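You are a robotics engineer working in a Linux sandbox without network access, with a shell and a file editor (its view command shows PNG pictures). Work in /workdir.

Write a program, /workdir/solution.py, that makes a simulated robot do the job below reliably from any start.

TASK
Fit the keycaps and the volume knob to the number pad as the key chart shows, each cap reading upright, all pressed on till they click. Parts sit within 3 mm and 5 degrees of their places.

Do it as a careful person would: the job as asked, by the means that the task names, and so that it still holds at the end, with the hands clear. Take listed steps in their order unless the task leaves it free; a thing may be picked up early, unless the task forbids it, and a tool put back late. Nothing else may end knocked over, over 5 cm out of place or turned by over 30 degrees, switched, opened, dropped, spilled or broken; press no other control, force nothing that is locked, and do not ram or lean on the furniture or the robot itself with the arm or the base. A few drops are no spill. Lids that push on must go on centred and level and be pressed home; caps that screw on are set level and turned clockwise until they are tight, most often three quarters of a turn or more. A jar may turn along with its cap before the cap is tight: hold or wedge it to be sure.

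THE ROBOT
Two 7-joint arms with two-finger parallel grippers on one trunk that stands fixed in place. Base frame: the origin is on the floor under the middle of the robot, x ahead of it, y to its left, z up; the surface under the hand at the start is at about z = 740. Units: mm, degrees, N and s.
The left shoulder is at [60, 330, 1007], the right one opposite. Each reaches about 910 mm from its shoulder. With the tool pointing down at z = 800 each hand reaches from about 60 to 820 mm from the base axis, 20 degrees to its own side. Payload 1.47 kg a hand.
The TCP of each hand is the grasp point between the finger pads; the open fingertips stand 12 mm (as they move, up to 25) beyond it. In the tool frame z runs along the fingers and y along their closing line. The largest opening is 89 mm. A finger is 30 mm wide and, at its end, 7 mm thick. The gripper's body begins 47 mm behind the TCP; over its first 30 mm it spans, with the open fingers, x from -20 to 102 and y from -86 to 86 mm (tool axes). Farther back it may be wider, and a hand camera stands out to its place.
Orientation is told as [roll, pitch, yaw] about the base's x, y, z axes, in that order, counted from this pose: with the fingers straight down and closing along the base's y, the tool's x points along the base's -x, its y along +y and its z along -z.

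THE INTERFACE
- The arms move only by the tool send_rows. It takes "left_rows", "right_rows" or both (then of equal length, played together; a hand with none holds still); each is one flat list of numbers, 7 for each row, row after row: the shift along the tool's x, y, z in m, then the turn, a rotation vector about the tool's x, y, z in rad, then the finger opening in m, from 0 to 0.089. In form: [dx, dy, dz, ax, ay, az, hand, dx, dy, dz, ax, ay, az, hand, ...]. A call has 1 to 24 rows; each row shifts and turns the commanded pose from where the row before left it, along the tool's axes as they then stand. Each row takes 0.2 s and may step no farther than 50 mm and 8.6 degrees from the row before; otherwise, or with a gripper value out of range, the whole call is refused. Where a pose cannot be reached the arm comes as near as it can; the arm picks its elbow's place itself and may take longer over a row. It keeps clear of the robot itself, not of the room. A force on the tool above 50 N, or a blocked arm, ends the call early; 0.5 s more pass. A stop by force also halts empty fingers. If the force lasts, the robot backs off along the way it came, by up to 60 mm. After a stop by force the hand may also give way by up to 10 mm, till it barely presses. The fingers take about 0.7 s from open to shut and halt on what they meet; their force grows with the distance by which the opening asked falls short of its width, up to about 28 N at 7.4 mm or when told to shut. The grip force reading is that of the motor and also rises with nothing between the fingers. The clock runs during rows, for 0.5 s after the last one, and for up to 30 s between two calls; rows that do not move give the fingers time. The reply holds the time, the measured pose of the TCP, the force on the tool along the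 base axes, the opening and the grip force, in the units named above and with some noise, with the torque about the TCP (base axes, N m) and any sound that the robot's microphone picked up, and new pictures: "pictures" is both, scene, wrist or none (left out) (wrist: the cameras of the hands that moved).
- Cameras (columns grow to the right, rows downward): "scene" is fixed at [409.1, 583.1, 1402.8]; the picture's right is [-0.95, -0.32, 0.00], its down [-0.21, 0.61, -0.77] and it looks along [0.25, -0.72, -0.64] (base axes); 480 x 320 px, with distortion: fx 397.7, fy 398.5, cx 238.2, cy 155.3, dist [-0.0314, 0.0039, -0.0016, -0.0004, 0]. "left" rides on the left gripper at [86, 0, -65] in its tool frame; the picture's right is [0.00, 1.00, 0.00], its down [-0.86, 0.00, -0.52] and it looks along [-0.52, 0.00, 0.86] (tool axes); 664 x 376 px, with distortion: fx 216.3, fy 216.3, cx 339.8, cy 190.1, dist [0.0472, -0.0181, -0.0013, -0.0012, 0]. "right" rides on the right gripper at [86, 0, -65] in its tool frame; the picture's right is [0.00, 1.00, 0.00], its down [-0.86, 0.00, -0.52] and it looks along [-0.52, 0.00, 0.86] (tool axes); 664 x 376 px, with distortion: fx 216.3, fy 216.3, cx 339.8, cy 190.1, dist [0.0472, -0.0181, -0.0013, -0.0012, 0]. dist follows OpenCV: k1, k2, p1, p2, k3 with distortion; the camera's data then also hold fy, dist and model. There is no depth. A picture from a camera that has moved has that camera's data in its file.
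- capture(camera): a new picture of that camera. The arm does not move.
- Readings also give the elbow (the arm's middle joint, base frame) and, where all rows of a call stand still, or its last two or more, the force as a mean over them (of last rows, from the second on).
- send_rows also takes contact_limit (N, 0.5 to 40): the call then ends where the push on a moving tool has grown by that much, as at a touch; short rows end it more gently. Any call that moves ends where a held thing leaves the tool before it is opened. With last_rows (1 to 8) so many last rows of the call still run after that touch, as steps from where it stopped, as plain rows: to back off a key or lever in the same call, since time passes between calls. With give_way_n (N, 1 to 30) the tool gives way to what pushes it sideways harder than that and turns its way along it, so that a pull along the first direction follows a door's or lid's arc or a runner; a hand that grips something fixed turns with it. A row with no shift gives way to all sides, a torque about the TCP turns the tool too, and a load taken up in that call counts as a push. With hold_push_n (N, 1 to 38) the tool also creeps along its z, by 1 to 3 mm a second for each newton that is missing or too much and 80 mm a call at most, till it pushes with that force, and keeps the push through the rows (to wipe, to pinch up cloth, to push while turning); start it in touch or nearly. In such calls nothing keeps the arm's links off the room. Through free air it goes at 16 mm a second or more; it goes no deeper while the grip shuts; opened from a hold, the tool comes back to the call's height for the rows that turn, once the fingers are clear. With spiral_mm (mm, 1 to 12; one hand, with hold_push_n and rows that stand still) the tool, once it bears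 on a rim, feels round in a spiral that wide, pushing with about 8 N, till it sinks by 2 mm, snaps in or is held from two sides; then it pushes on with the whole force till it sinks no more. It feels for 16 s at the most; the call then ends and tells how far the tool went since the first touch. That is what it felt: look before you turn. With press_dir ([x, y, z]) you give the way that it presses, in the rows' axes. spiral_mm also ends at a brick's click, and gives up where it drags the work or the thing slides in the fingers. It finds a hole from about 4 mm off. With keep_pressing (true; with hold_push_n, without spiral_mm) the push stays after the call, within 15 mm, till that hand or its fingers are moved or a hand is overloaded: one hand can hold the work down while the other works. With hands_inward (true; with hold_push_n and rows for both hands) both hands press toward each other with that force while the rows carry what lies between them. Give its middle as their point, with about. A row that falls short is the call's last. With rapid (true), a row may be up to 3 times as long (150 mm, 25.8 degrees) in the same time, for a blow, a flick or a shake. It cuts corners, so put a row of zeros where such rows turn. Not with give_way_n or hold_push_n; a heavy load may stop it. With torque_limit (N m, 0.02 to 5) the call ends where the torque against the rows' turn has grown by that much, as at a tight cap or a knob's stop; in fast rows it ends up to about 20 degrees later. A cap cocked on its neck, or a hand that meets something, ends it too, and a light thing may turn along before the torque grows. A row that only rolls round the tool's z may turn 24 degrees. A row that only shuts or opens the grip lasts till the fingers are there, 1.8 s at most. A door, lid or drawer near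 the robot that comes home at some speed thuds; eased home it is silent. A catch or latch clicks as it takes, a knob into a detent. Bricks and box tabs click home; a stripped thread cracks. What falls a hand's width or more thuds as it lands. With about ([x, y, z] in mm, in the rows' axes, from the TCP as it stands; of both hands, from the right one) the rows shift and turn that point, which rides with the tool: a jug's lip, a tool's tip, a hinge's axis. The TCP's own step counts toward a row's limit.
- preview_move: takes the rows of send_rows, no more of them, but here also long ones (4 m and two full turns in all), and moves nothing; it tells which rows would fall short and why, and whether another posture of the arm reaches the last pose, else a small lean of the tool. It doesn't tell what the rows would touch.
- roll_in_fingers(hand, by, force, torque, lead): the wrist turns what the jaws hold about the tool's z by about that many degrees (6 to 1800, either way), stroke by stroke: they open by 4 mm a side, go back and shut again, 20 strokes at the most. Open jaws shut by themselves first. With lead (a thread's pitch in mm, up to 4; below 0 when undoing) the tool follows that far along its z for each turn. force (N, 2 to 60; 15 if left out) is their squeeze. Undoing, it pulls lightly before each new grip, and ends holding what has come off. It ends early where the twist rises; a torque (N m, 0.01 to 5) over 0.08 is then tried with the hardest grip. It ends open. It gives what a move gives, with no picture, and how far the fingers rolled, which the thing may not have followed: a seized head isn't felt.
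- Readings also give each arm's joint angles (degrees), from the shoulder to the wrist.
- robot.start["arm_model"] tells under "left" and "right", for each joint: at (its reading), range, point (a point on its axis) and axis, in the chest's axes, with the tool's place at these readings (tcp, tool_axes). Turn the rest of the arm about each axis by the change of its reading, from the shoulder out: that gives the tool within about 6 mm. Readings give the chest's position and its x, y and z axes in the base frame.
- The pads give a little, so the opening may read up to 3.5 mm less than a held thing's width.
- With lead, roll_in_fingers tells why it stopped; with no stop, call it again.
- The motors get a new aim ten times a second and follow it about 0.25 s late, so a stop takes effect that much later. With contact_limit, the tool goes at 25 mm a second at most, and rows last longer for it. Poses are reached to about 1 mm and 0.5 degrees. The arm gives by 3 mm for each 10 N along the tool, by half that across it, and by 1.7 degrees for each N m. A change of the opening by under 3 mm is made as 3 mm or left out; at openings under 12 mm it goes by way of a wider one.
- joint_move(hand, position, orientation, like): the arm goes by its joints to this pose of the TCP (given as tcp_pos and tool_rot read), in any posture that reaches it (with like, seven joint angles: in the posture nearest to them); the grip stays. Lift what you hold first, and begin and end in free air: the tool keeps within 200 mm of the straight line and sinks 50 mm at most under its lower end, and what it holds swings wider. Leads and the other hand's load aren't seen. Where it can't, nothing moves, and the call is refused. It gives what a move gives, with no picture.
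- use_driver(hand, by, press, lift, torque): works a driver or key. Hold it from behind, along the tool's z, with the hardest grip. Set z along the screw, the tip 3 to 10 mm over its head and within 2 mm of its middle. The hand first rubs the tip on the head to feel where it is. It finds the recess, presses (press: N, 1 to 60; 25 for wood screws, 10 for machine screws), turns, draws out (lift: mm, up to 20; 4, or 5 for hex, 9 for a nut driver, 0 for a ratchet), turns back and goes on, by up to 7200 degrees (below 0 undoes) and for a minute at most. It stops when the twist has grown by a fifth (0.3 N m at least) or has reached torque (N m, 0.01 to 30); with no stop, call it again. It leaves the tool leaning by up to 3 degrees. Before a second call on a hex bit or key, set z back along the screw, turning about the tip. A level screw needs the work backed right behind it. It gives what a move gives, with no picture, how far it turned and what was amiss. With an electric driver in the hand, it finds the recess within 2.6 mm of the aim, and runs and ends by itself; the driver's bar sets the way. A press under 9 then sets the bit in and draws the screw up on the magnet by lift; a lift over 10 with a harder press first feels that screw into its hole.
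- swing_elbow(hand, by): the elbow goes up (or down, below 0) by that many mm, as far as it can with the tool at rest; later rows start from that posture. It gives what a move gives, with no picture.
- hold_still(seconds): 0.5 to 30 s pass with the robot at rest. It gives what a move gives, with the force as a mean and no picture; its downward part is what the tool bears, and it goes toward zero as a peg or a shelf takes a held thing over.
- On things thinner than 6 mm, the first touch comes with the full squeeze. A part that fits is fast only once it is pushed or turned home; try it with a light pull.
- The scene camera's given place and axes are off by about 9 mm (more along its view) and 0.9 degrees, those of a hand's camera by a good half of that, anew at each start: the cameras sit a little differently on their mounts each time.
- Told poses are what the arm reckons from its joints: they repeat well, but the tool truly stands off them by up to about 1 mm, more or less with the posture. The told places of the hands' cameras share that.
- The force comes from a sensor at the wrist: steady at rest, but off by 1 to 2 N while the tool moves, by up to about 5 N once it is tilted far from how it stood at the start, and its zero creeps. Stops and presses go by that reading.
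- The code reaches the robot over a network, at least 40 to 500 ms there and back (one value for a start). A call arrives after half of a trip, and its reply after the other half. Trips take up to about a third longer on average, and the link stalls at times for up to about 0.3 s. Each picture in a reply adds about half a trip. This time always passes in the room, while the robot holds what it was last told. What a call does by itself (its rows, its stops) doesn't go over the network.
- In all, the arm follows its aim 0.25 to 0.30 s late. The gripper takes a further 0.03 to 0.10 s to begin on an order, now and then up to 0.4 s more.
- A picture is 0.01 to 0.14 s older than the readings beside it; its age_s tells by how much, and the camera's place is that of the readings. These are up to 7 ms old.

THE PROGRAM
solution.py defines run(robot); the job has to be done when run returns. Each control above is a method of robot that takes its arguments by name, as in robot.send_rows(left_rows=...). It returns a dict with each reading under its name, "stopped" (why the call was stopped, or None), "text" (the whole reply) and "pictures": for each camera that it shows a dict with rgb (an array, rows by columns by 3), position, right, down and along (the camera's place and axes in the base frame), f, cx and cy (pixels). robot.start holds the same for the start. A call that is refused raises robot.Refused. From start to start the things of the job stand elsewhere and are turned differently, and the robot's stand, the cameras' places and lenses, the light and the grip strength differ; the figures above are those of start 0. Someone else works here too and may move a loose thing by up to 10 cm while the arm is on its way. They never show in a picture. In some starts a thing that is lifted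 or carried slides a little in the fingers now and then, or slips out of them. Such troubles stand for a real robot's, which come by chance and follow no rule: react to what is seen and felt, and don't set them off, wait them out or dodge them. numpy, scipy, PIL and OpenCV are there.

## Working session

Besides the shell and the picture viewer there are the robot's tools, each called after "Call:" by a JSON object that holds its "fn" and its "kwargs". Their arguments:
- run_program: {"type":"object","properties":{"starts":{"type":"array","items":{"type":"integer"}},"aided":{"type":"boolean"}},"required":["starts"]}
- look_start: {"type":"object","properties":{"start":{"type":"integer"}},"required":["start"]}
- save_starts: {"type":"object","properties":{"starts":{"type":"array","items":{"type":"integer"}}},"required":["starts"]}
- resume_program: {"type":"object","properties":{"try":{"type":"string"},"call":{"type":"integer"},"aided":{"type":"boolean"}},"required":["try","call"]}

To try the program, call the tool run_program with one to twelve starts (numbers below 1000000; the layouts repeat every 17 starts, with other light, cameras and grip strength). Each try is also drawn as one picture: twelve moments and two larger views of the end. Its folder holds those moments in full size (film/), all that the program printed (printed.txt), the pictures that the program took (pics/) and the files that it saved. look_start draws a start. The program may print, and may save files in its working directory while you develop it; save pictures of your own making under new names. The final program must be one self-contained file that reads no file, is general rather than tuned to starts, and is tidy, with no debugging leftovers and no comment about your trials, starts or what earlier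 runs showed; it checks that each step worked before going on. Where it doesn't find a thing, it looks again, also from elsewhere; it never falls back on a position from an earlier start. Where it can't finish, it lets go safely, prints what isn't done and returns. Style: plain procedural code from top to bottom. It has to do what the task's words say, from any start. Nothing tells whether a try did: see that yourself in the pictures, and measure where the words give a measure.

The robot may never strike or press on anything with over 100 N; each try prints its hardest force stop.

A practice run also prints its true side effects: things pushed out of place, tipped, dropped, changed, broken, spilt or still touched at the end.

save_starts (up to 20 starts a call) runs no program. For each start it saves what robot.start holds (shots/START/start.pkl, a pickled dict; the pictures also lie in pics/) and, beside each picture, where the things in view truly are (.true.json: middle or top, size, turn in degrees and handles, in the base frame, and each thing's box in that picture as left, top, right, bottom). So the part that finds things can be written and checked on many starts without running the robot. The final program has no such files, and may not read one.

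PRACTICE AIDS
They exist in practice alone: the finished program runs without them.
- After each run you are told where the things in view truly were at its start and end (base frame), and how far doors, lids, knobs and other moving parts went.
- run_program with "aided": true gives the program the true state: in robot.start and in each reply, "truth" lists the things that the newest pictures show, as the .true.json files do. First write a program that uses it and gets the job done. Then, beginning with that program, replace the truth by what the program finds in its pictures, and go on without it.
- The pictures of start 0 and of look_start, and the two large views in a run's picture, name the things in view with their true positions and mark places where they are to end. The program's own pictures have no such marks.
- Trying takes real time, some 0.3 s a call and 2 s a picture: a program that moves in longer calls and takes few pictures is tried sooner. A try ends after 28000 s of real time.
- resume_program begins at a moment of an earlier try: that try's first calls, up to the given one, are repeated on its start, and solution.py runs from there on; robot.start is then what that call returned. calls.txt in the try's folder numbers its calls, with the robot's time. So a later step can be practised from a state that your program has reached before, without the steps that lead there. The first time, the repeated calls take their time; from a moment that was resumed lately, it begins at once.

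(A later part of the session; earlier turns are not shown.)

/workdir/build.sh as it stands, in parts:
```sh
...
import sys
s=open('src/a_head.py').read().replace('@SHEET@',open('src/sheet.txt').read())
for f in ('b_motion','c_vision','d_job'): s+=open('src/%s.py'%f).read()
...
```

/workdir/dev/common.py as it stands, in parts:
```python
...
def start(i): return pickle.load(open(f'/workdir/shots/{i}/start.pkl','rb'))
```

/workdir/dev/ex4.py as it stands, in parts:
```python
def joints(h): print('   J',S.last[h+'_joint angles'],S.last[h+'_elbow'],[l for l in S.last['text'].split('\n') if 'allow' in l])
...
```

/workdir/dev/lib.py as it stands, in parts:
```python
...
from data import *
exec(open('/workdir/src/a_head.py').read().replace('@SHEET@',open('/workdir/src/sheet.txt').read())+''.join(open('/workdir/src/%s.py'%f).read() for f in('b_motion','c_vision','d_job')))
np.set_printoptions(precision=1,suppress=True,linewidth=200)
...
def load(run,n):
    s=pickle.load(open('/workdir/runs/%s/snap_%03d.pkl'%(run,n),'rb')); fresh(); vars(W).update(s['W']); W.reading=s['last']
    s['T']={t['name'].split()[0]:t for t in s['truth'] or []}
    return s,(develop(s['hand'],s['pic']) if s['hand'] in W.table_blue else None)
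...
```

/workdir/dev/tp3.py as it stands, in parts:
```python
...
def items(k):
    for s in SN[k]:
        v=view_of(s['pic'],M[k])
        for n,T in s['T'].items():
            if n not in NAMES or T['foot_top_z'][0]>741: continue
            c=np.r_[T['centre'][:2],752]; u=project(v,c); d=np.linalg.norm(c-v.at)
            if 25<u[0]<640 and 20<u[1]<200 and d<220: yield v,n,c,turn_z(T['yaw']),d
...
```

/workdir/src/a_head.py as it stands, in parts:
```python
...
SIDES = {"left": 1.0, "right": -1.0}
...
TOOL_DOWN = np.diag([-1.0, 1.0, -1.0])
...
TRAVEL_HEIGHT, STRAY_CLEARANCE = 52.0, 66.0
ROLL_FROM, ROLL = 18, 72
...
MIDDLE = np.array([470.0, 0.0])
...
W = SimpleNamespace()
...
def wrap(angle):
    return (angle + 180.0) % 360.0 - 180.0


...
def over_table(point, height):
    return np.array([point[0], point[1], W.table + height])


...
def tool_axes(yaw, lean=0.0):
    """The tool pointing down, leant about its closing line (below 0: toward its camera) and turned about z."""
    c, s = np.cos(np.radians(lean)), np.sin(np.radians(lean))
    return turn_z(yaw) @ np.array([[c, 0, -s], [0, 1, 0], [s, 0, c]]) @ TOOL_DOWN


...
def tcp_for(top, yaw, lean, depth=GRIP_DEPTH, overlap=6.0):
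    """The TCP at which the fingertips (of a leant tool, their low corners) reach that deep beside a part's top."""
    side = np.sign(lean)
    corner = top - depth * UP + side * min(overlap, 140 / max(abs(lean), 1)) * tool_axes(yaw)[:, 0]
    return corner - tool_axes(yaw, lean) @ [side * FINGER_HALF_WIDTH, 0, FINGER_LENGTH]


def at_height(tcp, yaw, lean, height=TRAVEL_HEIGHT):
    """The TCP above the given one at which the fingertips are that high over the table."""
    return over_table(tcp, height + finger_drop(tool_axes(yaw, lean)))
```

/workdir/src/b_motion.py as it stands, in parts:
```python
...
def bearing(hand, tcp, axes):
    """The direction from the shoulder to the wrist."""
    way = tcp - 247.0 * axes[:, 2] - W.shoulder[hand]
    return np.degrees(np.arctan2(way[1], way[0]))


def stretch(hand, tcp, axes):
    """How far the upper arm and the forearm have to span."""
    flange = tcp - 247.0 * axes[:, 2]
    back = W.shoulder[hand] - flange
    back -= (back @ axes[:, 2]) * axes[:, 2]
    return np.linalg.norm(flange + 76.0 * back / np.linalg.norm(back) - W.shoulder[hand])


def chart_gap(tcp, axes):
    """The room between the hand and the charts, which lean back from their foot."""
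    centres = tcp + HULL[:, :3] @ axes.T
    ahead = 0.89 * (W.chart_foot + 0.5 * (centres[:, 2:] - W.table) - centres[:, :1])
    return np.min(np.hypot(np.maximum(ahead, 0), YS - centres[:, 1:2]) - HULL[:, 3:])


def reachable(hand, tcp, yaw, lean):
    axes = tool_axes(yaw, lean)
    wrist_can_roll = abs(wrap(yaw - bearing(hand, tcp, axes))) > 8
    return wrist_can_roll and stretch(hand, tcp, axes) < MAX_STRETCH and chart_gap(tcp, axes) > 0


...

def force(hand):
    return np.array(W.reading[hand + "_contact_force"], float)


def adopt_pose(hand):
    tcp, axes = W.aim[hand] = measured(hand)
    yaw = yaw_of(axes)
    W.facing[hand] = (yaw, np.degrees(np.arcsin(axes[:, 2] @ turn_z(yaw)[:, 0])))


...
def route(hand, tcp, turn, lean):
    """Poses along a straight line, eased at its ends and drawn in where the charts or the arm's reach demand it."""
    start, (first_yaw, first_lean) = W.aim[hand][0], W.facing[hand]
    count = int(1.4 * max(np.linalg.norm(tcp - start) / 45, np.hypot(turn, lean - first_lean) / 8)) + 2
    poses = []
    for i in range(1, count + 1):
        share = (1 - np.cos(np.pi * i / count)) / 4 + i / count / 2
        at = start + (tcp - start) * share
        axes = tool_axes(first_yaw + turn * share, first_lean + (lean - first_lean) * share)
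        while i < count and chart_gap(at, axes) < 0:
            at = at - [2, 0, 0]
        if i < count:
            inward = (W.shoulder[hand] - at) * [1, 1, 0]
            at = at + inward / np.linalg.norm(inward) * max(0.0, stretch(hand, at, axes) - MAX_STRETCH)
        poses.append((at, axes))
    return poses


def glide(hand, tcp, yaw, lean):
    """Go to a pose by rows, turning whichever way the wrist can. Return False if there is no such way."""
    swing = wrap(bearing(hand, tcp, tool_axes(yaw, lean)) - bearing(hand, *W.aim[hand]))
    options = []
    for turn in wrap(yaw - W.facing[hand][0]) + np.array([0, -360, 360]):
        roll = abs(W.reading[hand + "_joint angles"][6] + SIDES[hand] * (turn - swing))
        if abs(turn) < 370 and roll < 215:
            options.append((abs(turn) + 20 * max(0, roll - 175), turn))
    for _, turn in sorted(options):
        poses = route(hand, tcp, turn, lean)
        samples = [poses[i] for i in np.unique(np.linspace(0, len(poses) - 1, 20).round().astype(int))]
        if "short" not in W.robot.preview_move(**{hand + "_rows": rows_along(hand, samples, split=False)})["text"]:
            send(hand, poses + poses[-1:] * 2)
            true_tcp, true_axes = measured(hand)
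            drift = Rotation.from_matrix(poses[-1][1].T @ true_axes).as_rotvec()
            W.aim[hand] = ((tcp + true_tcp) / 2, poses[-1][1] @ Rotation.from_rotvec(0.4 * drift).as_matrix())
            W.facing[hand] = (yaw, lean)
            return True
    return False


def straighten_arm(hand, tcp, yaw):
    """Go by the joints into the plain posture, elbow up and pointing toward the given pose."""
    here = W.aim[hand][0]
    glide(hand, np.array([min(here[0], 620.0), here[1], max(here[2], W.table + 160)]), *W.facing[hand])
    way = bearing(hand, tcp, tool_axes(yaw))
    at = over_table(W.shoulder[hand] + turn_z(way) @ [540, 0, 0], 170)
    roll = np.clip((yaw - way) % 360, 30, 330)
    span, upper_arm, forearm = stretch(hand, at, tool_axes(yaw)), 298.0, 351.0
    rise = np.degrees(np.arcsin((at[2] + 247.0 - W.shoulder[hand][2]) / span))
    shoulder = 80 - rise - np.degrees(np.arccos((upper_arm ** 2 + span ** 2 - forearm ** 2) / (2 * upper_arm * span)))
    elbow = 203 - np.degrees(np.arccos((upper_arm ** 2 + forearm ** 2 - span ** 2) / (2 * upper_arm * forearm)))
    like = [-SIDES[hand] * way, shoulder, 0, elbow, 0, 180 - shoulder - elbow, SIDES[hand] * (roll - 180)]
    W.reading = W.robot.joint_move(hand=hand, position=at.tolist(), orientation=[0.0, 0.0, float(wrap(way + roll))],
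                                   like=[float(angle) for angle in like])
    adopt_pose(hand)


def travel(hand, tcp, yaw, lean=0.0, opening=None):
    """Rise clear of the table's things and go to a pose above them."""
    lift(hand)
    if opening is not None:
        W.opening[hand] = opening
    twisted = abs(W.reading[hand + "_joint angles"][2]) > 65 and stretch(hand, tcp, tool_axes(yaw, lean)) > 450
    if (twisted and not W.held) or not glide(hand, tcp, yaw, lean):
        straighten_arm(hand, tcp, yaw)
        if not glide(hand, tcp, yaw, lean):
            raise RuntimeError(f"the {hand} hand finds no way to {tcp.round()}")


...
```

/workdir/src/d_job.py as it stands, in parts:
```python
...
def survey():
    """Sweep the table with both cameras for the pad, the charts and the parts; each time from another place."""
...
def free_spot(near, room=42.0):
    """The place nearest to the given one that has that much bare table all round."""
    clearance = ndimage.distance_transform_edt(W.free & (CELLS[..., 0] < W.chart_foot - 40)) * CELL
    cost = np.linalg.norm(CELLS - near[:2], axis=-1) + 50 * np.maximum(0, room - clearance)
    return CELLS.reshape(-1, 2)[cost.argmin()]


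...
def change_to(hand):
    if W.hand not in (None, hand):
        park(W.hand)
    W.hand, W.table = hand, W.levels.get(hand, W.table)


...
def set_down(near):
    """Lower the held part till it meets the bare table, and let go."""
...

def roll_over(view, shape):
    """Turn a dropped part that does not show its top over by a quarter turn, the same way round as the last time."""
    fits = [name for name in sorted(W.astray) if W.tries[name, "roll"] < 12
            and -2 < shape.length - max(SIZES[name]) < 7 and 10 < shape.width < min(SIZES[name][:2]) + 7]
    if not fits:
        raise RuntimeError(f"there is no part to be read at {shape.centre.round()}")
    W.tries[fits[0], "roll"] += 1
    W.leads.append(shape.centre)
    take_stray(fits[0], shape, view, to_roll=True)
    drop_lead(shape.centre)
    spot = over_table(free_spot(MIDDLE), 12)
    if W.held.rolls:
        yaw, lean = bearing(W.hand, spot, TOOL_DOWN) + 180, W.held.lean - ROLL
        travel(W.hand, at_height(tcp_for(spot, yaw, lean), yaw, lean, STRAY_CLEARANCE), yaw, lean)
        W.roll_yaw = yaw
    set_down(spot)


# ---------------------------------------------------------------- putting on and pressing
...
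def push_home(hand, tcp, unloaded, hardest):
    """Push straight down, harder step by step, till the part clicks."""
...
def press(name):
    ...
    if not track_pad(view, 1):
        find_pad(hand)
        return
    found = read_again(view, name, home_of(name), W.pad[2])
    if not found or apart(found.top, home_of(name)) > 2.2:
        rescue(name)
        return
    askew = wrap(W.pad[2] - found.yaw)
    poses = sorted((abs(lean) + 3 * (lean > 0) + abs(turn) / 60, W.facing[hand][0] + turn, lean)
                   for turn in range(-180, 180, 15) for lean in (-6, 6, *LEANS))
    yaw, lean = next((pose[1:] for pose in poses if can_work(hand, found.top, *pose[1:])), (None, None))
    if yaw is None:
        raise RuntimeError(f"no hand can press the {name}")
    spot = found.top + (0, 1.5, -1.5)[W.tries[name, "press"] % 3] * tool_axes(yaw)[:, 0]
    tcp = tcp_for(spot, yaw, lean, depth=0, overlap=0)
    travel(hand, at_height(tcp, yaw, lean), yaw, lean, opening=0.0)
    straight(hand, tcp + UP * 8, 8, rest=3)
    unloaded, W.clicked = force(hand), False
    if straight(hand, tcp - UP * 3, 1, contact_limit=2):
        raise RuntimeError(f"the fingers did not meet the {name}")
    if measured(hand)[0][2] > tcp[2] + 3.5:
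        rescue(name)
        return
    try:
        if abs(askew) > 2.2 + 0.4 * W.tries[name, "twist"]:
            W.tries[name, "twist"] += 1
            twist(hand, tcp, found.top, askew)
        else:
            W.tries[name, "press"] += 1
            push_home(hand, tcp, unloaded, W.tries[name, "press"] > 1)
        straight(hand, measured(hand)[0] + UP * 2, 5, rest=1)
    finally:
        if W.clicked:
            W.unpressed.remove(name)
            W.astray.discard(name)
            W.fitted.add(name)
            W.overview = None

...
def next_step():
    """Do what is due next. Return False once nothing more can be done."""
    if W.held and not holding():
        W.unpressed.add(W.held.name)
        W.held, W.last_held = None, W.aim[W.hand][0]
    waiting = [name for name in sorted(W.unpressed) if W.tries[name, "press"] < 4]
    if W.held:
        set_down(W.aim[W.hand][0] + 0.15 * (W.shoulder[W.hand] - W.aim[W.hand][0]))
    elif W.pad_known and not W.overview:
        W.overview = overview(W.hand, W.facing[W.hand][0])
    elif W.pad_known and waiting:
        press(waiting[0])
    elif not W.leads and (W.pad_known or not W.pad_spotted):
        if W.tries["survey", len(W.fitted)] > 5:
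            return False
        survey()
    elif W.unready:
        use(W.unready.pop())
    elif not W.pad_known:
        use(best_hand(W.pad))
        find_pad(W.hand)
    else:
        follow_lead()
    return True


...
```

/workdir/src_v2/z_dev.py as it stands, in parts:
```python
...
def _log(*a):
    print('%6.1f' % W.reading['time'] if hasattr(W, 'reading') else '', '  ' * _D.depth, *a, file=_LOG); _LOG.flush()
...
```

```bash
cd /workdir && grep -v -E "^ *(File|r =|try:|~|\^|W\.reading|like=|return|raise|robot_link|_|  +[~^]|    [a-zA-Z])" runs/019_start62/log.txt | awk '$1>228 && $1<720' | grep -E "#[0-9]+ [lr] |>|!!|preview" | cut -c1-150 | sed -E 's/F \[[^]]*\]//; s/<name.*//' | awk 'NR>=75 && NR<=185' | grep -v -E ">(follow|pick)" | cut -c1-135 | head -90
```

```text
 317.2        >park left
 317.2          #225 l [620.6, 28.3, 835.1] [-0.2, 0.1, 90.2]  w 40.0 J [41, 41, -17, 82, 13, 59, -69]  
 318.5          #227 l [450.7, 519.9, 950.7] [-0.1, 0.0, 90.1]  w 40.0 J [20, -8, -44, 126, -6, 60, -111]  
 323.2        #229 r [619.6, -50.0, 832.6] [0.1, -18.1, -158.3]  w 32.0 J [27, 60, -2, 46, 3, 92, 3]  
 327.8        #230 r [619.2, -50.0, 788.5] [0.1, -18.1, -158.3]  w 32.0 J [27, 62, -2, 50, 3, 87, 3]  
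 331.4        #231 r [619.3, -49.7, 770.3] [0.1, -18.1, -158.3]  w 32.0 J [27, 63, -2, 50, 3, 85, 3]  
 334.6        #232 r [619.4, -49.7, 770.6] [0.1, -18.1, -158.3]  w 17.2 J [27, 63, -2, 50, 3, 85, 3]  
 336.2        #233 r [619.3, -50.1, 833.3] [0.1, -18.2, -158.3]  w 17.2 J [27, 60, -2, 46, 3, 92, 4]  
 339.5         grasp 
 339.5      #235 r [459.1, -8.9, 832.6] [-0.1, 53.9, -141.4]  w 17.2 J [43, 24, -5, 152, -2, -50, 2]  
 343.4      >set_down [470.    0.  750.7]
 343.4        #237 r [459.5, -9.1, 817.7] [-0.1, 53.9, -141.4]  w 17.2 J [43, 28, -4, 151, -1, -53, 3]  
 345.0        #238 r [459.3, -9.1, 785.5] [-0.1, 53.9, -141.4]  w 17.2 J [42, 35, -4, 148, -1, -58, 3]  
 347.4        #239 r [458.9, -9.8, 766.2] [-0.1, 53.9, -141.3]  w 17.2 J [42, 40, -4, 146, -1, -60, 3] STOP stopped in row 13 (righ
 351.1        #240 r [458.9, -9.8, 766.2] [-0.1, 53.9, -141.3]  w 23.2 J [42, 40, -4, 146, -1, -60, 3]  
 352.5        #241 r [458.6, -9.7, 817.5] [-0.1, 53.9, -141.4]  w 23.2 J [42, 28, -4, 151, -1, -53, 2]  
 354.3    >park right
 354.3      #242 r [458.1, -9.9, 835.2] [-0.1, 53.9, -141.3]  w 23.2 J [42, 23, -4, 152, -1, -50, 2]  
 355.4      #244 r [450.5, -521.4, 948.6] [0.1, 0.1, -89.8]  w 23.2 J [-5, 26, -30, 90, -166, -68, 52]  
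 360.1    #246 l [471.4, 49.0, 817.2] [-0.1, 0.0, 90.1]  w 40.0 J [46, 18, -12, 121, 6, 41, -60]  
 364.7    =read_part <centre=[476.4   3.9] length=21.80 width=18.97 yaw=135.00> -> None
 364.7    #249 l [476.9, 79.2, 824.6] [-0.1, 0.0, 90.1]  w 40.0 J [44, 15, -13, 124, 5, 41, -62]  
 366.4    =outline arr137 [476.4   3.9] -> <centre=[476.6   2.7] length=19.25 width=15.62 yaw=130.60>
 366.4    =read_part <centre=[476.6   2.7] length=19.25 width=15.62 yaw=130.60> -> None
 366.4    >roll_over view <centre=[476.6   2.7] length=19.25 width=15.62 yaw=130.60>
 366.4      >take_stray 6 <centre=[476.6   2.7] length=19.25 width=15.62 yaw=130.60> view
 366.4        #251 l [476.8, 79.4, 830.9] [-0.1, 0.0, 90.1]  w 40.0 J [44, 14, -13, 124, 5, 42, -62]  
 367.7        #253 l [476.5, 4.5, 834.3] [-0.2, -17.7, -142.2]  w 32.0 J [53, 27, -24, 106, 31, 60, 50]  
 373.2        #254 l [476.7, 3.0, 834.0] [0.1, -18.3, -139.4]  w 32.0 J [52, 27, -24, 106, 33, 60, 52]  
 374.4        #255 l [476.2, 2.6, 788.8] [0.2, -17.9, -139.4]  w 32.0 J [53, 32, -24, 108, 37, 55, 48]  
 378.1        #256 l [476.0, 2.6, 771.5] [0.3, -17.9, -139.4]  w 32.0 J [53, 33, -23, 108, 38, 53, 47]  
 381.3        #257 l [476.0, 2.6, 771.6] [0.2, -17.9, -139.4]  w 17.2 J [53, 33, -23, 108, 38, 53, 47]  
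 382.7        #258 l [476.4, 2.3, 834.4] [0.3, -17.8, -139.4]  w 17.2 J [54, 26, -25, 107, 33, 59, 52]  
 386.0         grasp 
 386.0      #260 l [425.7, -17.2, 832.0] [-0.4, 53.9, 136.1]  w 17.2 J [102, 52, -68, 150, -28, -62, 56]  
 391.3      >set_down [436.  -26.  751.6]
 391.3        #262 l [426.0, -16.1, 818.5] [-0.4, 53.9, 136.2]  w 17.2 J [100, 55, -66, 149, -26, -63, 56]  
 392.9        #263 l [425.5, -16.7, 786.2] [0.0, 54.2, 136.6]  w 17.2 J [97, 61, -60, 147, -20, -67, 56]  
 395.3        #264 l [425.3, -16.3, 768.3] [0.1, 54.3, 136.6]  w 17.2 J [95, 64, -57, 146, -17, -68, 56]  
 398.5        #265 l [425.2, -16.4, 768.3] [0.1, 54.2, 136.5]  w 23.2 J [95, 64, -57, 146, -17, -68, 56]  
 400.0        #266 l [425.5, -16.2, 818.2] [0.0, 54.2, 136.6]  w 23.2 J [100, 55, -65, 149, -25, -64, 56]  
 401.8    #268 l [399.7, 8.5, 816.0] [0.0, 0.0, 136.9]  w 23.2 J [82, 57, -67, 94, -124, -68, 139]  
 405.1    =read_part <centre=[437.9 -29.3] length=20.38 width=18.97 yaw=135.00> -> 
 405.1    =choose_grasp view -> 
 405.1      #271 l [440.6, -32.0, 819.4] [0.2, 12.0, 137.4]  w 23.2 J [81, 56, -66, 92, -117, -60, 137]  
 407.4      =read_again 6 [438.4 -29.4 751.6] -42.79 -> 
 407.4      #273 l [441.0, -31.9, 797.1] [0.2, 11.9, 137.4]  w 23.2 J [80, 57, -64, 93, -115, -58, 135]  
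 408.7      #274 l [441.2, -31.5, 774.6] [0.2, 12.0, 137.4]  w 23.2 J [79, 58, -62, 94, -114, -55, 134]  
 410.7      #275 l [441.2, -31.5, 774.8] [0.2, 12.0, 137.4]  w 15.6 J [79, 58, -62, 94, -114, -55, 134]  
 412.6      =seen_offset view -> [-0.   0.7  0. ]
 412.6      #277 l [440.7, -32.2, 819.0] [0.2, 12.0, 137.4]  w 15.6 J [81, 56, -66, 92, -117, -60, 137]  
 414.4    >put_on
 414.4      #278 preview left hand would fall short: row 6, 7, 8, 9, 10, 11 (row 6: joint 7 at its end (1 is at the shoulder); short by
 414.4      #279 preview left hand would fall short: row 7, 8, 9, 10, 11, 12, 13, 14, 15, 16, 17, 18, 19, 20 (row 7: the arm is stretch
 414.4      >straighten_arm left [731.   15.9 819.2] 177.55
 414.4        #281 l [440.2, -31.3, 899.6] [0.2, 12.0, 137.4]  w 15.6 J [82, 52, -72, 86, -123, -68, 142]  
 416.5        !! Refused('it found no way there; nothing moved') Traceback (most recent call last):
 416.5  >set_down [383.6  22.6 915.7]
 416.5    #283 l [386.2, 19.8, 818.8] [0.2, 12.0, 137.4]  w 15.6 J [92, 44, -70, 115, -119, -51, 128]  
 418.9    #284 l [386.5, 19.7, 787.2] [0.0, 12.0, 137.1]  w 15.6 J [89, 45, -65, 116, -116, -47, 125]  
 421.1    #285 l [386.5, 19.5, 774.7] [0.0, 12.0, 137.1]  w 15.6 J [88, 46, -63, 117, -114, -46, 123] STOP stopped in row 11 (left 
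 423.8    #286 l [386.5, 19.4, 774.7] [0.0, 12.0, 137.1]  w 21.2 J [88, 46, -63, 117, -114, -46, 123]  
 425.2    #287 l [385.8, 20.3, 819.0] [0.0, 12.0, 137.1]  w 21.2 J [92, 44, -70, 115, -120, -50, 128]  
 426.9    #289 l [348.0, 56.1, 816.7] [0.0, 0.0, 137.0]  w 21.2 J [92, 47, -71, 114, -127, -60, 133]  
 428.9    =read_part <centre=[383.7  20.3] length=20.38 width=18.97 yaw=135.00> -> 
 428.9    =choose_grasp view -> 
 428.9      #292 l [386.1, 18.4, 819.7] [0.0, 11.9, 137.4]  w 24.0 J [92, 44, -70, 114, -120, -51, 129]  
 431.2      =read_again 6 [383.8  20.5 751.6] -42.45 -> 
 431.2      #294 l [386.0, 18.5, 796.7] [0.0, 11.8, 137.4]  w 24.0 J [90, 45, -67, 116, -117, -48, 127]  
 432.5      #295 l [386.4, 19.1, 774.5] [0.0, 11.9, 137.4]  w 24.0 J [88, 46, -64, 117, -114, -46, 124]  
 434.5      #296 l [386.5, 19.0, 774.7] [0.0, 11.9, 137.5]  w 15.6 J [88, 46, -64, 117, -114, -46, 124]  
 435.9      =seen_offset view -> [0.  1.1 0. ]
 435.9      #298 l [386.9, 18.5, 819.3] [0.0, 11.9, 137.4]  w 15.6 J [92, 44, -70, 114, -120, -51, 129]  
 437.8    >put_on
 437.8      #299 preview left hand would fall short: row 8, 9, 10, 11, 12 (row 8: joint 7 at its end (1 is at the shoulder); short by 3
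 437.8      #300 preview left hand would fall short: row 9, 10, 11, 12, 13, 14, 15, 16, 17, 18, 19, 20 (row 9: joint 6 at its end (1 is
 437.8      >straighten_arm left [731.   15.9 819.2] 177.55
 437.8        #302 l [386.2, 18.4, 898.9] [0.0, 11.9, 137.4]  w 15.6 J [97, 41, -79, 108, -128, -60, 136]  
 439.8        !! Refused('it found no way there; nothing moved') Traceback (most recent call last):
 439.8  >set_down [337.4  65.1 915.4]
 439.8    #304 l [340.5, 63.8, 818.9] [0.0, 11.9, 137.5]  w 15.6 J [102, 34, -77, 130, -122, -43, 125]  
 442.1    #305 l [340.5, 63.8, 787.1] [0.1, 11.8, 137.5]  w 15.6 J [97, 35, -70, 132, -117, -39, 119]  
 444.5    #306 l [340.7, 63.7, 774.6] [0.1, 11.9, 137.4]  w 15.6 J [94, 35, -67, 133, -115, -38, 117] STOP stopped in row 11 (left 
 447.3    #307 l [340.7, 63.7, 774.6] [-0.4, 12.1, 137.4]  w 21.2 J [95, 35, -68, 133, -115, -37, 117]  
 448.7    #308 l [340.9, 64.1, 819.4] [-0.4, 12.1, 137.3]  w 21.2 J [103, 34, -77, 130, -122, -43, 125]  
 450.4    #310 l [301.5, 99.9, 816.5] [-0.2, 0.0, 137.5]  w 21.2 J [103, 40, -78, 130, -130, -54, 130]  
 452.3    =read_part <centre=[338.2  65.1] length=20.38 width=20.38 yaw=45.00> -> 
 452.3    =choose_grasp view -> 
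 452.3      >park left
 452.3        #312 l [301.5, 99.4, 834.4] [-0.2, 0.0, 137.5]  w 21.2 J [105, 39, -81, 128, -132, -56, 132]  
```

```bash
cd /workdir && awk '$1>560 && $1<637' runs/019_start53/log.txt | grep -E "#4[0-9]+ l|>|read_again|TRUE" | sed -E 's/J \[[^]]*\]//; s/STOP.*/STOP/' | cut -c1-150 | sed -n '8,34p'; python - <<'EOF'
import pickle,glob,re,numpy as np
s=pickle.load(open('/workdir/shots/0/start.pkl','rb'))
m=s['arm_model']['left']; print({k:np.round(v,2).tolist() for k,v in m.items()})
for f in sorted(glob.glob('/workdir/runs/01[6-9]*/log.txt')):
    J=[(l.split()[0],eval(re.search(r'J (\[[^\]]*\])',l)[1])) for l in open(f) if ' J [' in l]
    a=np.array([j for _,j in J]); print(f.split('/')[-2],'minj6',a[:,5].min(),'flipped',np.sum((a[:,5]<0)&(abs(a[:,4])>90)),'maxj5',abs(a[:,4]).max(),'of',len(a))
EOF
```

```text
 570.8         TRUE + c[492.0, -89.0, 746.0] yaw4 tilt0 z[740.0, 752.0] off[-168.4 -158.1] dyaw24 pad[675.0, 18.0] -20
 575.8      =seen_offset view -> [0.2 0.9 0. ]
 575.8         TRUE + c[493.0, -90.0, 746.0] yaw3 tilt0 z[740.0, 752.0] off[-167.1 -158.7] dyaw23 pad[675.0, 18.0] -20
 575.8      #401 l [494.7, -90.0, 818.7] [0.0, 11.9, -177.4] F [-0.3, 0.3, -0.5] w 15.2   
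 577.9    >put_on
 577.9      #403 l [705.4, 0.7, 818.7] [-0.3, 12.1, 160.5] F [-0.1, 0.2, -0.3] w 15.2   
 580.9      =seen_offset view -> [-0.2  0.8  0. ]
 580.9         TRUE + c[703.0, 2.0, 790.0] yaw-19 tilt0 z[784.0, 796.0] off[-1.2 -0.5] dyaw1 pad[675.0, 18.0] -20
 580.9      =track_pad 0 -> True
 580.9      #405 l [706.4, 0.5, 805.5] [-0.3, 12.1, 160.5] F [-0.3, 0.1, -0.2] w 15.2   
 582.8      #406 l [706.4, 0.3, 798.2] [-0.3, 12.1, 160.5] F [-0.1, 0.0, -0.3] w 15.2   
 585.1      =seen_offset view -> [-0.1  1.   0. ]
 585.1         TRUE + c[704.0, 2.0, 770.0] yaw-19 tilt0 z[764.0, 776.0] off[-0.3 -0.1] dyaw1 pad[675.0, 18.0] -20
 585.1      =track_pad 0 -> True
 585.1      #408 l [706.5, 0.3, 798.5] [-0.3, 12.1, 160.5] F [-0.1, 0.1, -0.1] w 21.1   
 587.0      #409 l [706.2, 0.5, 818.9] [-0.3, 12.1, 160.5] F [-0.1, 0.2, -0.2] w 21.1   
 588.2  >press +
 588.2    #411 l [643.0, 24.8, 833.6] [0.0, -0.1, 160.2] F [0.0, 0.0, 0.0] w 21.1   
 590.3    =track_pad 1 -> True
 590.3    =read_again + [703.1   1.7 770. ] -19.42 -> <name=+ top=[702.6   1.7 770. ] yaw=-20.87 rise=1.80 score=0.97>
 590.3       TRUE + c[704.0, 2.0, 766.0] yaw-22 tilt0 z[760.0, 772.0] off[-0.3 -0.1] dyaw-2 pad[675.0, 18.0] -20
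 590.3    #414 l [713.0, -4.9, 818.0] [0.1, 6.0, 145.7] F [0.0, 0.0, -0.1] w 0.0   
 593.0    #415 l [712.3, -6.0, 804.0] [0.1, 6.0, 145.7] F [0.1, 0.0, 0.2] w 0.0   
 594.7    #416 l [712.8, -5.8, 797.3] [0.1, 6.0, 145.7] F [0.0, 0.3, 0.8] w 0.0  STOP
 597.5    >push_home left [712.8  -5.3 796.4] [0.1 0.  0.2] False
 597.5      #417 l [712.2, -5.8, 797.1] [0.1, 6.1, 145.7] F [0.3, 0.1, 2.6] w 0.0   
 599.0      #418 l [712.1, -5.6, 796.9] [0.1, 6.4, 145.7] F [0.8, -0.5, 7.5] w 0.0   Traceback (most recent call last):
  File "<stdin>", line 3, in <module>
    return _wrapfunc(a, 'round', decimals=decimals, out=out)
    return _wrapit(obj, method, *args, **kwds)
    result = getattr(arr, method)(*args, **kwds)
numpy._core._exceptions._UFuncOutputCastingError: Cannot cast ufunc 'multiply' output from dtype('float64') to dtype('bool') with casting rule 'same_kind'
```

```bash
cd /workdir && awk '$1>=600 && $1<=660' runs/019_start53/log.txt | grep -E "#4[0-9]+ l|>|read_again|TRUE" | sed -E 's/J \[[^]]*\]//; s/STOP.*/STOP/' | cut -c1-140 | grep -v -E "#4(3[0-9]|4[0-9]|5[0-5])" ; grep -A1 "read_again + " runs/019_start53/log.txt | tail -2 | cut -c1-140; python - <<'EOF'
import pickle,glob,re,numpy as np
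s=pickle.load(open('/workdir/shots/0/start.pkl','rb'))
m=s['arm_model']['left']; print(m)
for f in sorted(glob.glob('/workdir/runs/01[6-9]*/log.txt')):
    J=[(l.split()[0],eval(re.search(r'J (\[[^\]]*\])',l)[1])) for l in open(f) if ' J [' in l]
    a=np.array([j for _,j in J]); print(f.split('/')[-2],'minj6',a[:,5].min(),'flipped',np.sum((a[:,5]<0)&(abs(a[:,4])>90)),'maxj5',abs(a[:,4]).max(),'of',len(a))
EOF
```

```text
 600.7      #419 l [712.0, -5.5, 796.7] [0.0, 6.6, 145.7] F [0.0, 0.1, 12.6] w 0.0   
 602.4      #420 l [711.7, -5.5, 796.2] [-0.3, 6.7, 145.3] F [-0.7, -0.2, 17.5] w 0.0   
 604.1      #421 l [711.2, -5.6, 795.8] [-0.4, 7.0, 145.3] F [0.5, -0.5, 20.9] w 0.0   
 605.9      #422 l [710.3, -5.8, 794.2] [-0.5, 7.2, 145.3] F [-0.5, 0.0, 25.6] w 0.0   
 607.6      #423 l [710.1, -5.8, 794.0] [-0.5, 7.4, 145.3] F [-0.6, -0.4, 29.7] w 0.0   
 609.1    #424 l [710.0, -6.4, 795.7] [-0.2, 5.8, 145.2] F [0.2, 0.4, 1.0] w 0.0   
 611.4  >press +
 611.4    #425 l [710.4, -6.6, 817.5] [-0.2, 5.9, 145.2] F [0.0, 0.1, -0.1] w 0.0   
 612.7    #427 l [648.9, 36.3, 834.5] [0.0, 0.1, 145.4] F [0.1, 0.2, 0.1] w 0.0   
 614.8    =track_pad 1 -> True
 614.8    =read_again + [703.2   1.4 770. ] -19.54 -> <name=+ top=[702.6   1.4 770. ] yaw=-21.93 rise=-0.35 score=0.94>
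 614.8       TRUE + c[704.0, 2.0, 764.0] yaw-20 tilt0 z[758.0, 770.0] off[-0.3 -0.1] dyaw0 pad[675.0, 18.0] -20
 622.2    >twist left [714.   -6.4 796.4] [702.6   1.4 770. ] 2.39
 626.7  >press +
 630.1    =track_pad 1 -> True
 630.1    =read_again + [703.1   1.5 770. ] -19.54 -> <name=+ top=[702.6   1.5 770. ] yaw=-20.82 rise=-1.06 score=0.95>
 630.1       TRUE + c[704.0, 2.0, 764.0] yaw-18 tilt0 z[758.0, 770.0] off[-0.3 -0.1] dyaw2 pad[675.0, 18.0] -20
 637.3    >push_home left [712.   -8.6 796.4] [-0.2  0.1  0.1] True
 656.1  >press +
 659.7    =track_pad 1 -> True
 659.7    =read_again + [703.2   1.1 770. ] -19.66 -> <name=+ top=[703.1   1.  770. ] yaw=-18.57 rise=0.67 score=0.97>
 659.7       TRUE + c[704.0, 2.0, 764.0] yaw-19 tilt0 z[758.0, 770.0] off[-0.3 -0.1] dyaw1 pad[675.0, 18.0] -20
 659.7    #458 l [710.3, -6.4, 816.4] [-0.2, 5.7, 132.9] F [0.0, 0.2, 0.0] w 0.0   ['stops so far: 1']
 659.7    =read_again + [703.2   1.1 770. ] -19.66 -> <name=+ top=[703.1   1.  770. ] yaw=-18.57 rise=0.67 score=0.97>
 659.7       TRUE + c[704.0, 2.0, 764.0] yaw-19 tilt0 z[758.0, 770.0] off[-0.3 -0.1] dyaw1 pad[675.0, 18.0] -20
{'at': [40.65, -8.31, -12.01, 117.03, -1.79, 71.14, -150.58], 'range': [[-175.0, 175.0], [-116.0, 118.0], [-175.0, 175.0], [-3.0, 181.0], [-175.0, 175.0], [-95.0, 178.0], [-175.0, 175.0]], 'point': [[60.0, 330.0, 0.0], [60.0, 330.0, 0.0], [27.9, 357.6, 289.9], [73.5, 332.8, 297.3], [379.1, 163.8, 259.8], [379.1, 163.8, 259.8], [445.3, 126.5, 162.7]], 'axis': [[0.0, 0.0, -1.0], [0.6514, 0.7588, 0.0], [0.1096, -0.0941, -0.9895], [0.4809, 0.8762, -0.0301], [-0.8247, 0.4638, 0.3237], [0.49, 0.8717, -0.0004], [0.0006, 0.0001, 1.0]], 'slides': [False, False, False, False, False, False, False], 'tcp': [445.2, 126.5, 12.9], 'tool_axes': [[-1.0, -0.0014, 0.0006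], [-0.0014, 1.0, -0.0001], [-0.0006, -0.0001, -1.0]]}
016_start18 minj6 19 flipped 0 maxj5 46 of 557
017_start0 minj6 -83 flipped 8 maxj5 175 of 830
017_start6 minj6 -83 flipped 27 maxj5 176 of 787
017_start9 minj6 -79 flipped 4 maxj5 129 of 840
018_start1 minj6 -82 flipped 12 maxj5 131 of 832
018_start10 minj6 33 flipped 0 maxj5 24 of 75
018_start16 minj6 -78 flipped 6 maxj5 175 of 884
018_start19 minj6 -78 flipped 4 maxj5 136 of 728
019_start53 minj6 14 flipped 0 maxj5 34 of 468
019_start54 minj6 32 flipped 0 maxj5 42 of 462
019_start55 minj6 24 flipped 0 maxj5 64 of 398
019_start56 minj6 23 flipped 0 maxj5 42 of 426
019_start58 minj6 25 flipped 0 maxj5 42 of 459
019_start59 minj6 24 flipped 0 maxj5 49 of 394
019_start61 minj6 29 flipped 0 maxj5 50 of 380
019_start62 minj6 -84 flipped 203 maxj5 176 of 765
019_start63 minj6 28 flipped 0 maxj5 32 of 411
019_start64 minj6 28 flipped 0 maxj5 53 of 414
019_start65 minj6 17 flipped 0 maxj5 70 of 485
019_start66 minj6 27 flipped 0 maxj5 48 of 409
```

```bash
cd /workdir && grep -c "push_home.*True" runs/01[4-9]*/log.txt | grep -v ":0"; grep -h -c ">push_home" runs/01[6-9]*/log.txt | paste -sd+ | bc 2>/dev/null; python - <<'EOF'
def sub(f,a,b):
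    s=open(f).read(); assert s.count(a)==1,(f,a,s.count(a)); open(f,'w').write(s.replace(a,b))
J='src/d_job.py'; M='src/b_motion.py'; H='src/a_head.py'
sub(H,'''def reachable(''','''def off_charts(tcp, axes):
    while chart_gap(tcp, axes) < 0:
        tcp = tcp - [2, 0, 0]
    return tcp


def pose_at(hand, angles):
    """The TCP and the tool's axes at these joint angles."""
    model = W.robot.start["arm_model"][hand]
    tcp, axes = np.array(model["tcp"]), np.array(model["tool_axes"]).T
    for i in reversed(range(7)):
        turn = Rotation.from_rotvec(np.radians(angles[i] - model["at"][i]) * np.array(model["axis"][i])).as_matrix()
        tcp, axes = turn @ (tcp - model["point"][i]) + model["point"][i], turn @ axes
    return tcp + W.robot.start["chest position"], axes


def reachable(''')
sub(M,'''        while i < count and chart_gap(at, axes) < 0:
            at = at - [2, 0, 0]
        if i < count:
''','''        if i < count:
            at = off_charts(at, axes)
''')
sub(M,'''def force(hand):''','''def joints(hand):
    return np.array(W.reading[hand + "_joint angles"], float)


def force(hand):''')
sub(M,'''abs(W.reading[hand + "_joint angles"][6] + ''','''abs(joints(hand)[6] + ''')
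sub(M,'''def straighten_arm(hand, tcp, yaw):
    """Go by the joints into the plain posture, elbow up and pointing toward the given pose."""
''','''def go_by_joints(hand, tcp, axes, like):
    orientation = Rotation.from_matrix(axes @ TOOL_DOWN).as_euler("xyz", degrees=True)
    W.reading = W.robot.joint_move(hand=hand, position=tcp.tolist(), orientation=orientation.tolist(),
                                   like=like.tolist())
    adopt_pose(hand)


def straighten_arm(hand, tcp, yaw):
    """Go into the plain posture, elbow up and pointing toward a pose; in stages if the wrist is bent backward."""
''')
sub(M,'''    like = [-SIDES[hand] * way, shoulder, 0, elbow, 0, 180 - shoulder - elbow, SIDES[hand] * (roll - 180)]
    W.reading = W.robot.joint_move(hand=hand, position=at.tolist(), orientation=[0.0, 0.0, float(wrap(way + roll))],
                                   like=[float(angle) for angle in like])
    adopt_pose(hand)
''','''    plain = np.array([-SIDES[hand] * way, shoulder, 0, elbow, 0, 180 - shoulder - elbow, SIDES[hand] * (roll - 180)])
    if joints(hand)[5] < 0:
        for angles in np.linspace(joints(hand), plain, 5)[1:-1]:
            stage, axes = pose_at(hand, angles)
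            go_by_joints(hand, off_charts(np.r_[stage[:2], max(stage[2], at[2])], axes), axes, angles)
    go_by_joints(hand, at, tool_axes(way + roll), plain)
''')
sub(M,'''    twisted = abs(W.reading[hand + "_joint angles"][2]) > 65 and stretch(hand, tcp, tool_axes(yaw, lean)) > 450
    if (twisted and not W.held) or not glide(hand, tcp, yaw, lean):
''','''    elbow_out = abs(joints(hand)[2]) > 65 and stretch(hand, tcp, tool_axes(yaw, lean)) > 450
    wrist_flipped = joints(hand)[5] < 0 and abs(joints(hand)[4]) > 90
    if ((elbow_out or wrist_flipped) and not W.held) or not glide(hand, tcp, yaw, lean):
''')
sub(J,'''    spot = over_table(free_spot(MIDDLE), 12)
    if W.held.rolls:
        yaw, lean = bearing(W.hand, spot, TOOL_DOWN) + 180, W.held.lean - ROLL
        travel(W.hand, at_height(tcp_for(spot, yaw, lean), yaw, lean, STRAY_CLEARANCE), yaw, lean)
        W.roll_yaw = yaw
    set_down(spot)
''','''    spot = over_table(free_spot(MIDDLE), 12)
    if W.held.rolls:
        W.roll_yaw = SIDES[W.hand] * 90
        lean_over(spot, 0)
        lean_over(spot, W.held.lean - ROLL)
    set_down(spot)
    lean_over(spot, 0)
''')
sub(J,'''def roll_over(view, shape):''','''def lean_over(spot, lean):
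    """Lean the tool above a spot, across the forearm, so that the wrist never has to bend backward."""
    yaw = SIDES[W.hand] * 90
    travel(W.hand, at_height(tcp_for(spot, yaw, lean), yaw, lean, STRAY_CLEARANCE), yaw, lean)


def roll_over(view, shape):''')
sub(J,'''    poses = sorted((abs(lean) + 3 * (lean > 0) + abs(turn) / 60, W.facing[hand][0] + turn, lean)
''','''    tries = W.tries[name, "press"]
    poses = sorted((abs(lean) + 3 * (lean > 0) + abs(turn - 60 * (tries > 2)) / 60, W.facing[hand][0] + turn, lean)
''')
sub(J,'''(0, 1.5, -1.5)[W.tries[name, "press"] % 3]''','''(0, -1.2, 1.2)[tries % 3]''')
sub(J,'''push_home(hand, tcp, unloaded, W.tries[name, "press"] > 1)''','''push_home(hand, tcp, unloaded, hardest=tries in (3, 6, 9))''')
sub(J,'''W.tries[name, "press"] < 4]''','''W.tries[name, "press"] < 10]''')
EOF
cat > src/y_flip.py <<'EOF'

def work():
    survey()
    for hand in SIDES:
        change_to(hand)
        for spot, dy in (((430, -26*SIDES[hand]), 0), ((560, 100*SIDES[hand]), 12), ((380, 160*SIDES[hand]), -15)):
            spot = over_table(spot, 40)
            try:
                _log('** OLD', hand, spot)
                travel(hand, at_height(spot, 200*SIDES[hand], 18, 100), 200*SIDES[hand], 18)
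                yaw = bearing(hand, spot, TOOL_DOWN) + 180 + dy
                travel(hand, at_height(spot, yaw, -54, 100), yaw, -54)
                glide(hand, over_table((450, SIDES[hand] * 400), 150), SIDES[hand] * 90, 0)
                glide(hand, at_height(spot, yaw, 0, 100), yaw, 0)
                _log('** RECOVER', joints(hand))
                travel(hand, over_table((700, 0), 110), 170*SIDES[hand], 0)
                _log('** DONE', joints(hand))
                for lean in (0, -54, 0): lean_over(spot, lean); _log('** NEW', joints(hand))
            except (RuntimeError, W.robot.Refused) as e: _log('** FAIL', e)
EOF
./build.sh y_flip z_dev
```

```text
runs/019_start53/log.txt:2
1354 linesTraceback (most recent call last):
  File "<stdin>", line 4, in <module>
  File "<stdin>", line 2, in sub
AssertionError: ('src/a_head.py', 'def reachable(', 0)
```

Call:
{"fn": "run_program", "kwargs": {"starts": [62], "aided": true}}

```text
start 62: the program crashed; ended at 59 s after 37 calls; force stops 0; side effects: none; picture: runs/020_start62/film.png
truly, at the start (base frame, mm): number pad middle [717.0, 21.0, 754.0], turned -3.0 degrees; volume knob middle [656.0, 154.0, 747.0], turned 134.0 degrees; seven keycap middle [583.0, 84.0, 746.0], turned -48.0 degrees; eight keycap middle [618.0, 374.0, 746.0], turned 106.0 degrees; nine keycap middle [574.0, 159.0, 746.0], turned 102.0 degrees; minus keycap middle [449.0, 265.0, 746.0], turned -45.0 degrees; four keycap middle [527.0, 208.0, 746.0], turned 174.0 degrees; five keycap middle [675.0, 320.0, 746.0], turned 52.0 degrees; six keycap middle [804.0, -153.0, 746.0], turned -159.0 degrees; plus keycap middle [613.0, 147.0, 746.0], turned 24.0 degrees; one keycap middle [724.0, -109.0, 746.0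], turned 112.0 degrees; two keycap middle [766.0, 199.0, 746.0], turned 109.0 degrees; three keycap middle [598.0, -59.0, 746.0], turned 123.0 degrees; enter keycap middle [488.0, 117.0, 746.0], turned -62.0 degrees; zero keycap middle [596.0, -12.0, 746.0], turned 170.0 degrees; point keycap middle [501.0, 47.0, 746.0], turned 63.0 degrees
truly, at the end (base frame, mm): number pad middle [717.0, 21.0, 754.0], turned -3.0 degrees; volume knob middle [656.0, 154.0, 747.0], turned 134.0 degrees; seven keycap middle [583.0, 84.0, 746.0], turned -48.0 degrees; eight keycap middle [618.0, 374.0, 746.0], turned 106.0 degrees; nine keycap middle [574.0, 159.0, 746.0], turned 102.0 degrees; minus keycap middle [449.0, 265.0, 746.0], turned -45.0 degrees; four keycap middle [527.0, 208.0, 746.0], turned 174.0 degrees; five keycap middle [675.0, 320.0, 746.0], turned 52.0 degrees; six keycap middle [804.0, -153.0, 746.0], turned -159.0 degrees; plus keycap middle [613.0, 147.0, 746.0], turned 24.0 degrees; one keycap middle [724.0, -109.0, 746.0], turned 112.0 degrees; two keycap middle [766.0, 199.0, 746.0], turned 109.0 degrees; three keycap middle [598.0, -59.0, 746.0], turned 123.0 degrees; enter keycap middle [488.0, 117.0, 746.0], turned -62.0 degrees; zero keycap middle [596.0, -12.0, 746.0], turned 170.0 degrees; point keycap middle [501.0, 47.0, 746.0], turned 63.0 degrees
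Traceback (most recent call last):
  File "solution.py", line 1352, in run
    _run(_Proxy(robot))
    ~~~~^^^^^^^^^^^^^^^
  File "solution.py", line 1264, in run
    work()
    ~~~~^^
  File "solution.py", line 1283, in work
    _log('** RECOVER', joints(hand))
                       ^^^^^^
NameError: name 'joints' is not defined. Did you mean: 'tints'?
```

```bash
cd /workdir && cat > dev/ed.py <<'EOF'
import glob
def sub(a,b):
    fs=[f for f in ['/workdir/src/%s.py'%n for n in ('a_head','b_motion','c_vision','d_job')] if a in open(f).read()]
    assert len(fs)==1 and open(fs[0]).read().count(a)==1,(a,fs)
    s=open(fs[0]).read(); open(fs[0],'w').write(s.replace(a,b))
EOF
python - <<'EOF' && ./build.sh y_flip z_dev
exec(open('/workdir/dev/ed.py').read())
sub('''def reachable(''','''def off_charts(tcp, axes):
    while chart_gap(tcp, axes) < 0:
        tcp = tcp - [2, 0, 0]
    return tcp


def pose_at(hand, angles):
    """The TCP and the tool's axes at these joint angles."""
    model = W.robot.start["arm_model"][hand]
    tcp, axes = np.array(model["tcp"]), np.array(model["tool_axes"]).T
    for i in reversed(range(7)):
        turn = Rotation.from_rotvec(np.radians(angles[i] - model["at"][i]) * np.array(model["axis"][i])).as_matrix()
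        tcp, axes = turn @ (tcp - model["point"][i]) + model["point"][i], turn @ axes
    return tcp + W.robot.start["chest position"], axes


def reachable(''')
sub('''        while i < count and chart_gap(at, axes) < 0:
            at = at - [2, 0, 0]
        if i < count:
''','''        if i < count:
            at = off_charts(at, axes)
''')
sub('''def force(hand):''','''def joints(hand):
    return np.array(W.reading[hand + "_joint angles"], float)


def force(hand):''')
sub('''abs(W.reading[hand + "_joint angles"][6] + ''','''abs(joints(hand)[6] + ''')
sub('''def straighten_arm(hand, tcp, yaw):
    """Go by the joints into the plain posture, elbow up and pointing toward the given pose."""
''','''def go_by_joints(hand, tcp, axes, like):
    orientation = Rotation.from_matrix(axes @ TOOL_DOWN).as_euler("xyz", degrees=True)
    W.reading = W.robot.joint_move(hand=hand, position=tcp.tolist(), orientation=orientation.tolist(),
                                   like=like.tolist())
    adopt_pose(hand)


def straighten_arm(hand, tcp, yaw):
    """Go into the plain posture, elbow up and pointing toward a pose; in stages if the wrist is bent backward."""
''')
sub('''    like = [-SIDES[hand] * way, shoulder, 0, elbow, 0, 180 - shoulder - elbow, SIDES[hand] * (roll - 180)]
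    W.reading = W.robot.joint_move(hand=hand, position=at.tolist(), orientation=[0.0, 0.0, float(wrap(way + roll))],
                                   like=[float(angle) for angle in like])
    adopt_pose(hand)
''','''    plain = np.array([-SIDES[hand] * way, shoulder, 0, elbow, 0, 180 - shoulder - elbow, SIDES[hand] * (roll - 180)])
    if joints(hand)[5] < 0:
        for angles in np.linspace(joints(hand), plain, 5)[1:-1]:
            stage, axes = pose_at(hand, angles)
            go_by_joints(hand, off_charts(np.r_[stage[:2], max(stage[2], at[2])], axes), axes, angles)
    go_by_joints(hand, at, tool_axes(way + roll), plain)
''')
sub('''    twisted = abs(W.reading[hand + "_joint angles"][2]) > 65 and stretch(hand, tcp, tool_axes(yaw, lean)) > 450
    if (twisted and not W.held) or not glide(hand, tcp, yaw, lean):
''','''    elbow_out = abs(joints(hand)[2]) > 65 and stretch(hand, tcp, tool_axes(yaw, lean)) > 450
    wrist_flipped = joints(hand)[5] < 0 and abs(joints(hand)[4]) > 90
    if ((elbow_out or wrist_flipped) and not W.held) or not glide(hand, tcp, yaw, lean):
''')
sub('''    spot = over_table(free_spot(MIDDLE), 12)
    if W.held.rolls:
        yaw, lean = bearing(W.hand, spot, TOOL_DOWN) + 180, W.held.lean - ROLL
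        travel(W.hand, at_height(tcp_for(spot, yaw, lean), yaw, lean, STRAY_CLEARANCE), yaw, lean)
        W.roll_yaw = yaw
    set_down(spot)
''','''    spot = over_table(free_spot(MIDDLE), 12)
    if W.held.rolls:
        W.roll_yaw = SIDES[W.hand] * 90
        lean_over(spot, 0)
        lean_over(spot, W.held.lean - ROLL)
    set_down(spot)
    lean_over(spot, 0)
''')
sub('''def roll_over(view, shape):''','''def lean_over(spot, lean):
    """Lean the tool above a spot, across the forearm, so that the wrist never has to bend backward."""
    yaw = SIDES[W.hand] * 90
    travel(W.hand, at_height(tcp_for(spot, yaw, lean), yaw, lean, STRAY_CLEARANCE), yaw, lean)


def roll_over(view, shape):''')
sub('''    poses = sorted((abs(lean) + 3 * (lean > 0) + abs(turn) / 60, W.facing[hand][0] + turn, lean)
''','''    tries = W.tries[name, "press"]
    poses = sorted((abs(lean) + 3 * (lean > 0) + abs(turn - 60 * (tries > 2)) / 60, W.facing[hand][0] + turn, lean)
''')
sub('''(0, 1.5, -1.5)[W.tries[name, "press"] % 3]''','''(0, -1.2, 1.2)[tries % 3]''')
sub('''push_home(hand, tcp, unloaded, W.tries[name, "press"] > 1)''','''push_home(hand, tcp, unloaded, hardest=tries in (3, 6, 9))''')
sub('''W.tries[name, "press"] < 4]''','''W.tries[name, "press"] < 10]''')
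EOF
```

```text
1391 lines
```

Call:
{"fn": "run_program", "kwargs": {"starts": [62], "aided": true}}

```text
start 62: the program ran to its end; ended at 274 s after 154 calls; force stops 0; side effects: none; picture: runs/021_start62/film.png
truly, at the start (base frame, mm): number pad middle [717.0, 21.0, 754.0], turned -3.0 degrees; volume knob middle [656.0, 154.0, 747.0], turned 134.0 degrees; seven keycap middle [583.0, 84.0, 746.0], turned -48.0 degrees; eight keycap middle [618.0, 374.0, 746.0], turned 106.0 degrees; nine keycap middle [574.0, 159.0, 746.0], turned 102.0 degrees; minus keycap middle [449.0, 265.0, 746.0], turned -45.0 degrees; four keycap middle [527.0, 208.0, 746.0], turned 174.0 degrees; five keycap middle [675.0, 320.0, 746.0], turned 52.0 degrees; six keycap middle [804.0, -153.0, 746.0], turned -159.0 degrees; plus keycap middle [613.0, 147.0, 746.0], turned 24.0 degrees; one keycap middle [724.0, -109.0, 746.0], turned 112.0 degrees; two keycap middle [766.0, 199.0, 746.0], turned 109.0 degrees; three keycap middle [598.0, -59.0, 746.0], turned 123.0 degrees; enter keycap middle [488.0, 117.0, 746.0], turned -62.0 degrees; zero keycap middle [596.0, -12.0, 746.0], turned 170.0 degrees; point keycap middle [501.0, 47.0, 746.0], turned 63.0 degrees
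truly, at the end (base frame, mm): number pad middle [717.0, 21.0, 754.0], turned -3.0 degrees; volume knob middle [656.0, 154.0, 747.0], turned 134.0 degrees; seven keycap middle [583.0, 84.0, 746.0], turned -48.0 degrees; eight keycap middle [618.0, 374.0, 746.0], turned 106.0 degrees; nine keycap middle [574.0, 159.0, 746.0], turned 102.0 degrees; minus keycap middle [449.0, 265.0, 746.0], turned -45.0 degrees; four keycap middle [527.0, 208.0, 746.0], turned 174.0 degrees; five keycap middle [675.0, 320.0, 746.0], turned 52.0 degrees; six keycap middle [804.0, -153.0, 746.0], turned -159.0 degrees; plus keycap middle [613.0, 147.0, 746.0], turned 24.0 degrees; one keycap middle [724.0, -109.0, 746.0], turned 112.0 degrees; two keycap middle [766.0, 199.0, 746.0], turned 109.0 degrees; three keycap middle [598.0, -59.0, 746.0], turned 123.0 degrees; enter keycap middle [488.0, 117.0, 746.0], turned -62.0 degrees; zero keycap middle [596.0, -12.0, 746.0], turned 170.0 degrees; point keycap middle [501.0, 47.0, 746.0], turned 63.0 degrees
Not done: 7, 8, 9, -, 4, 5, 6, +, 1, 2, 3, Enter, 0, Del, knob
```

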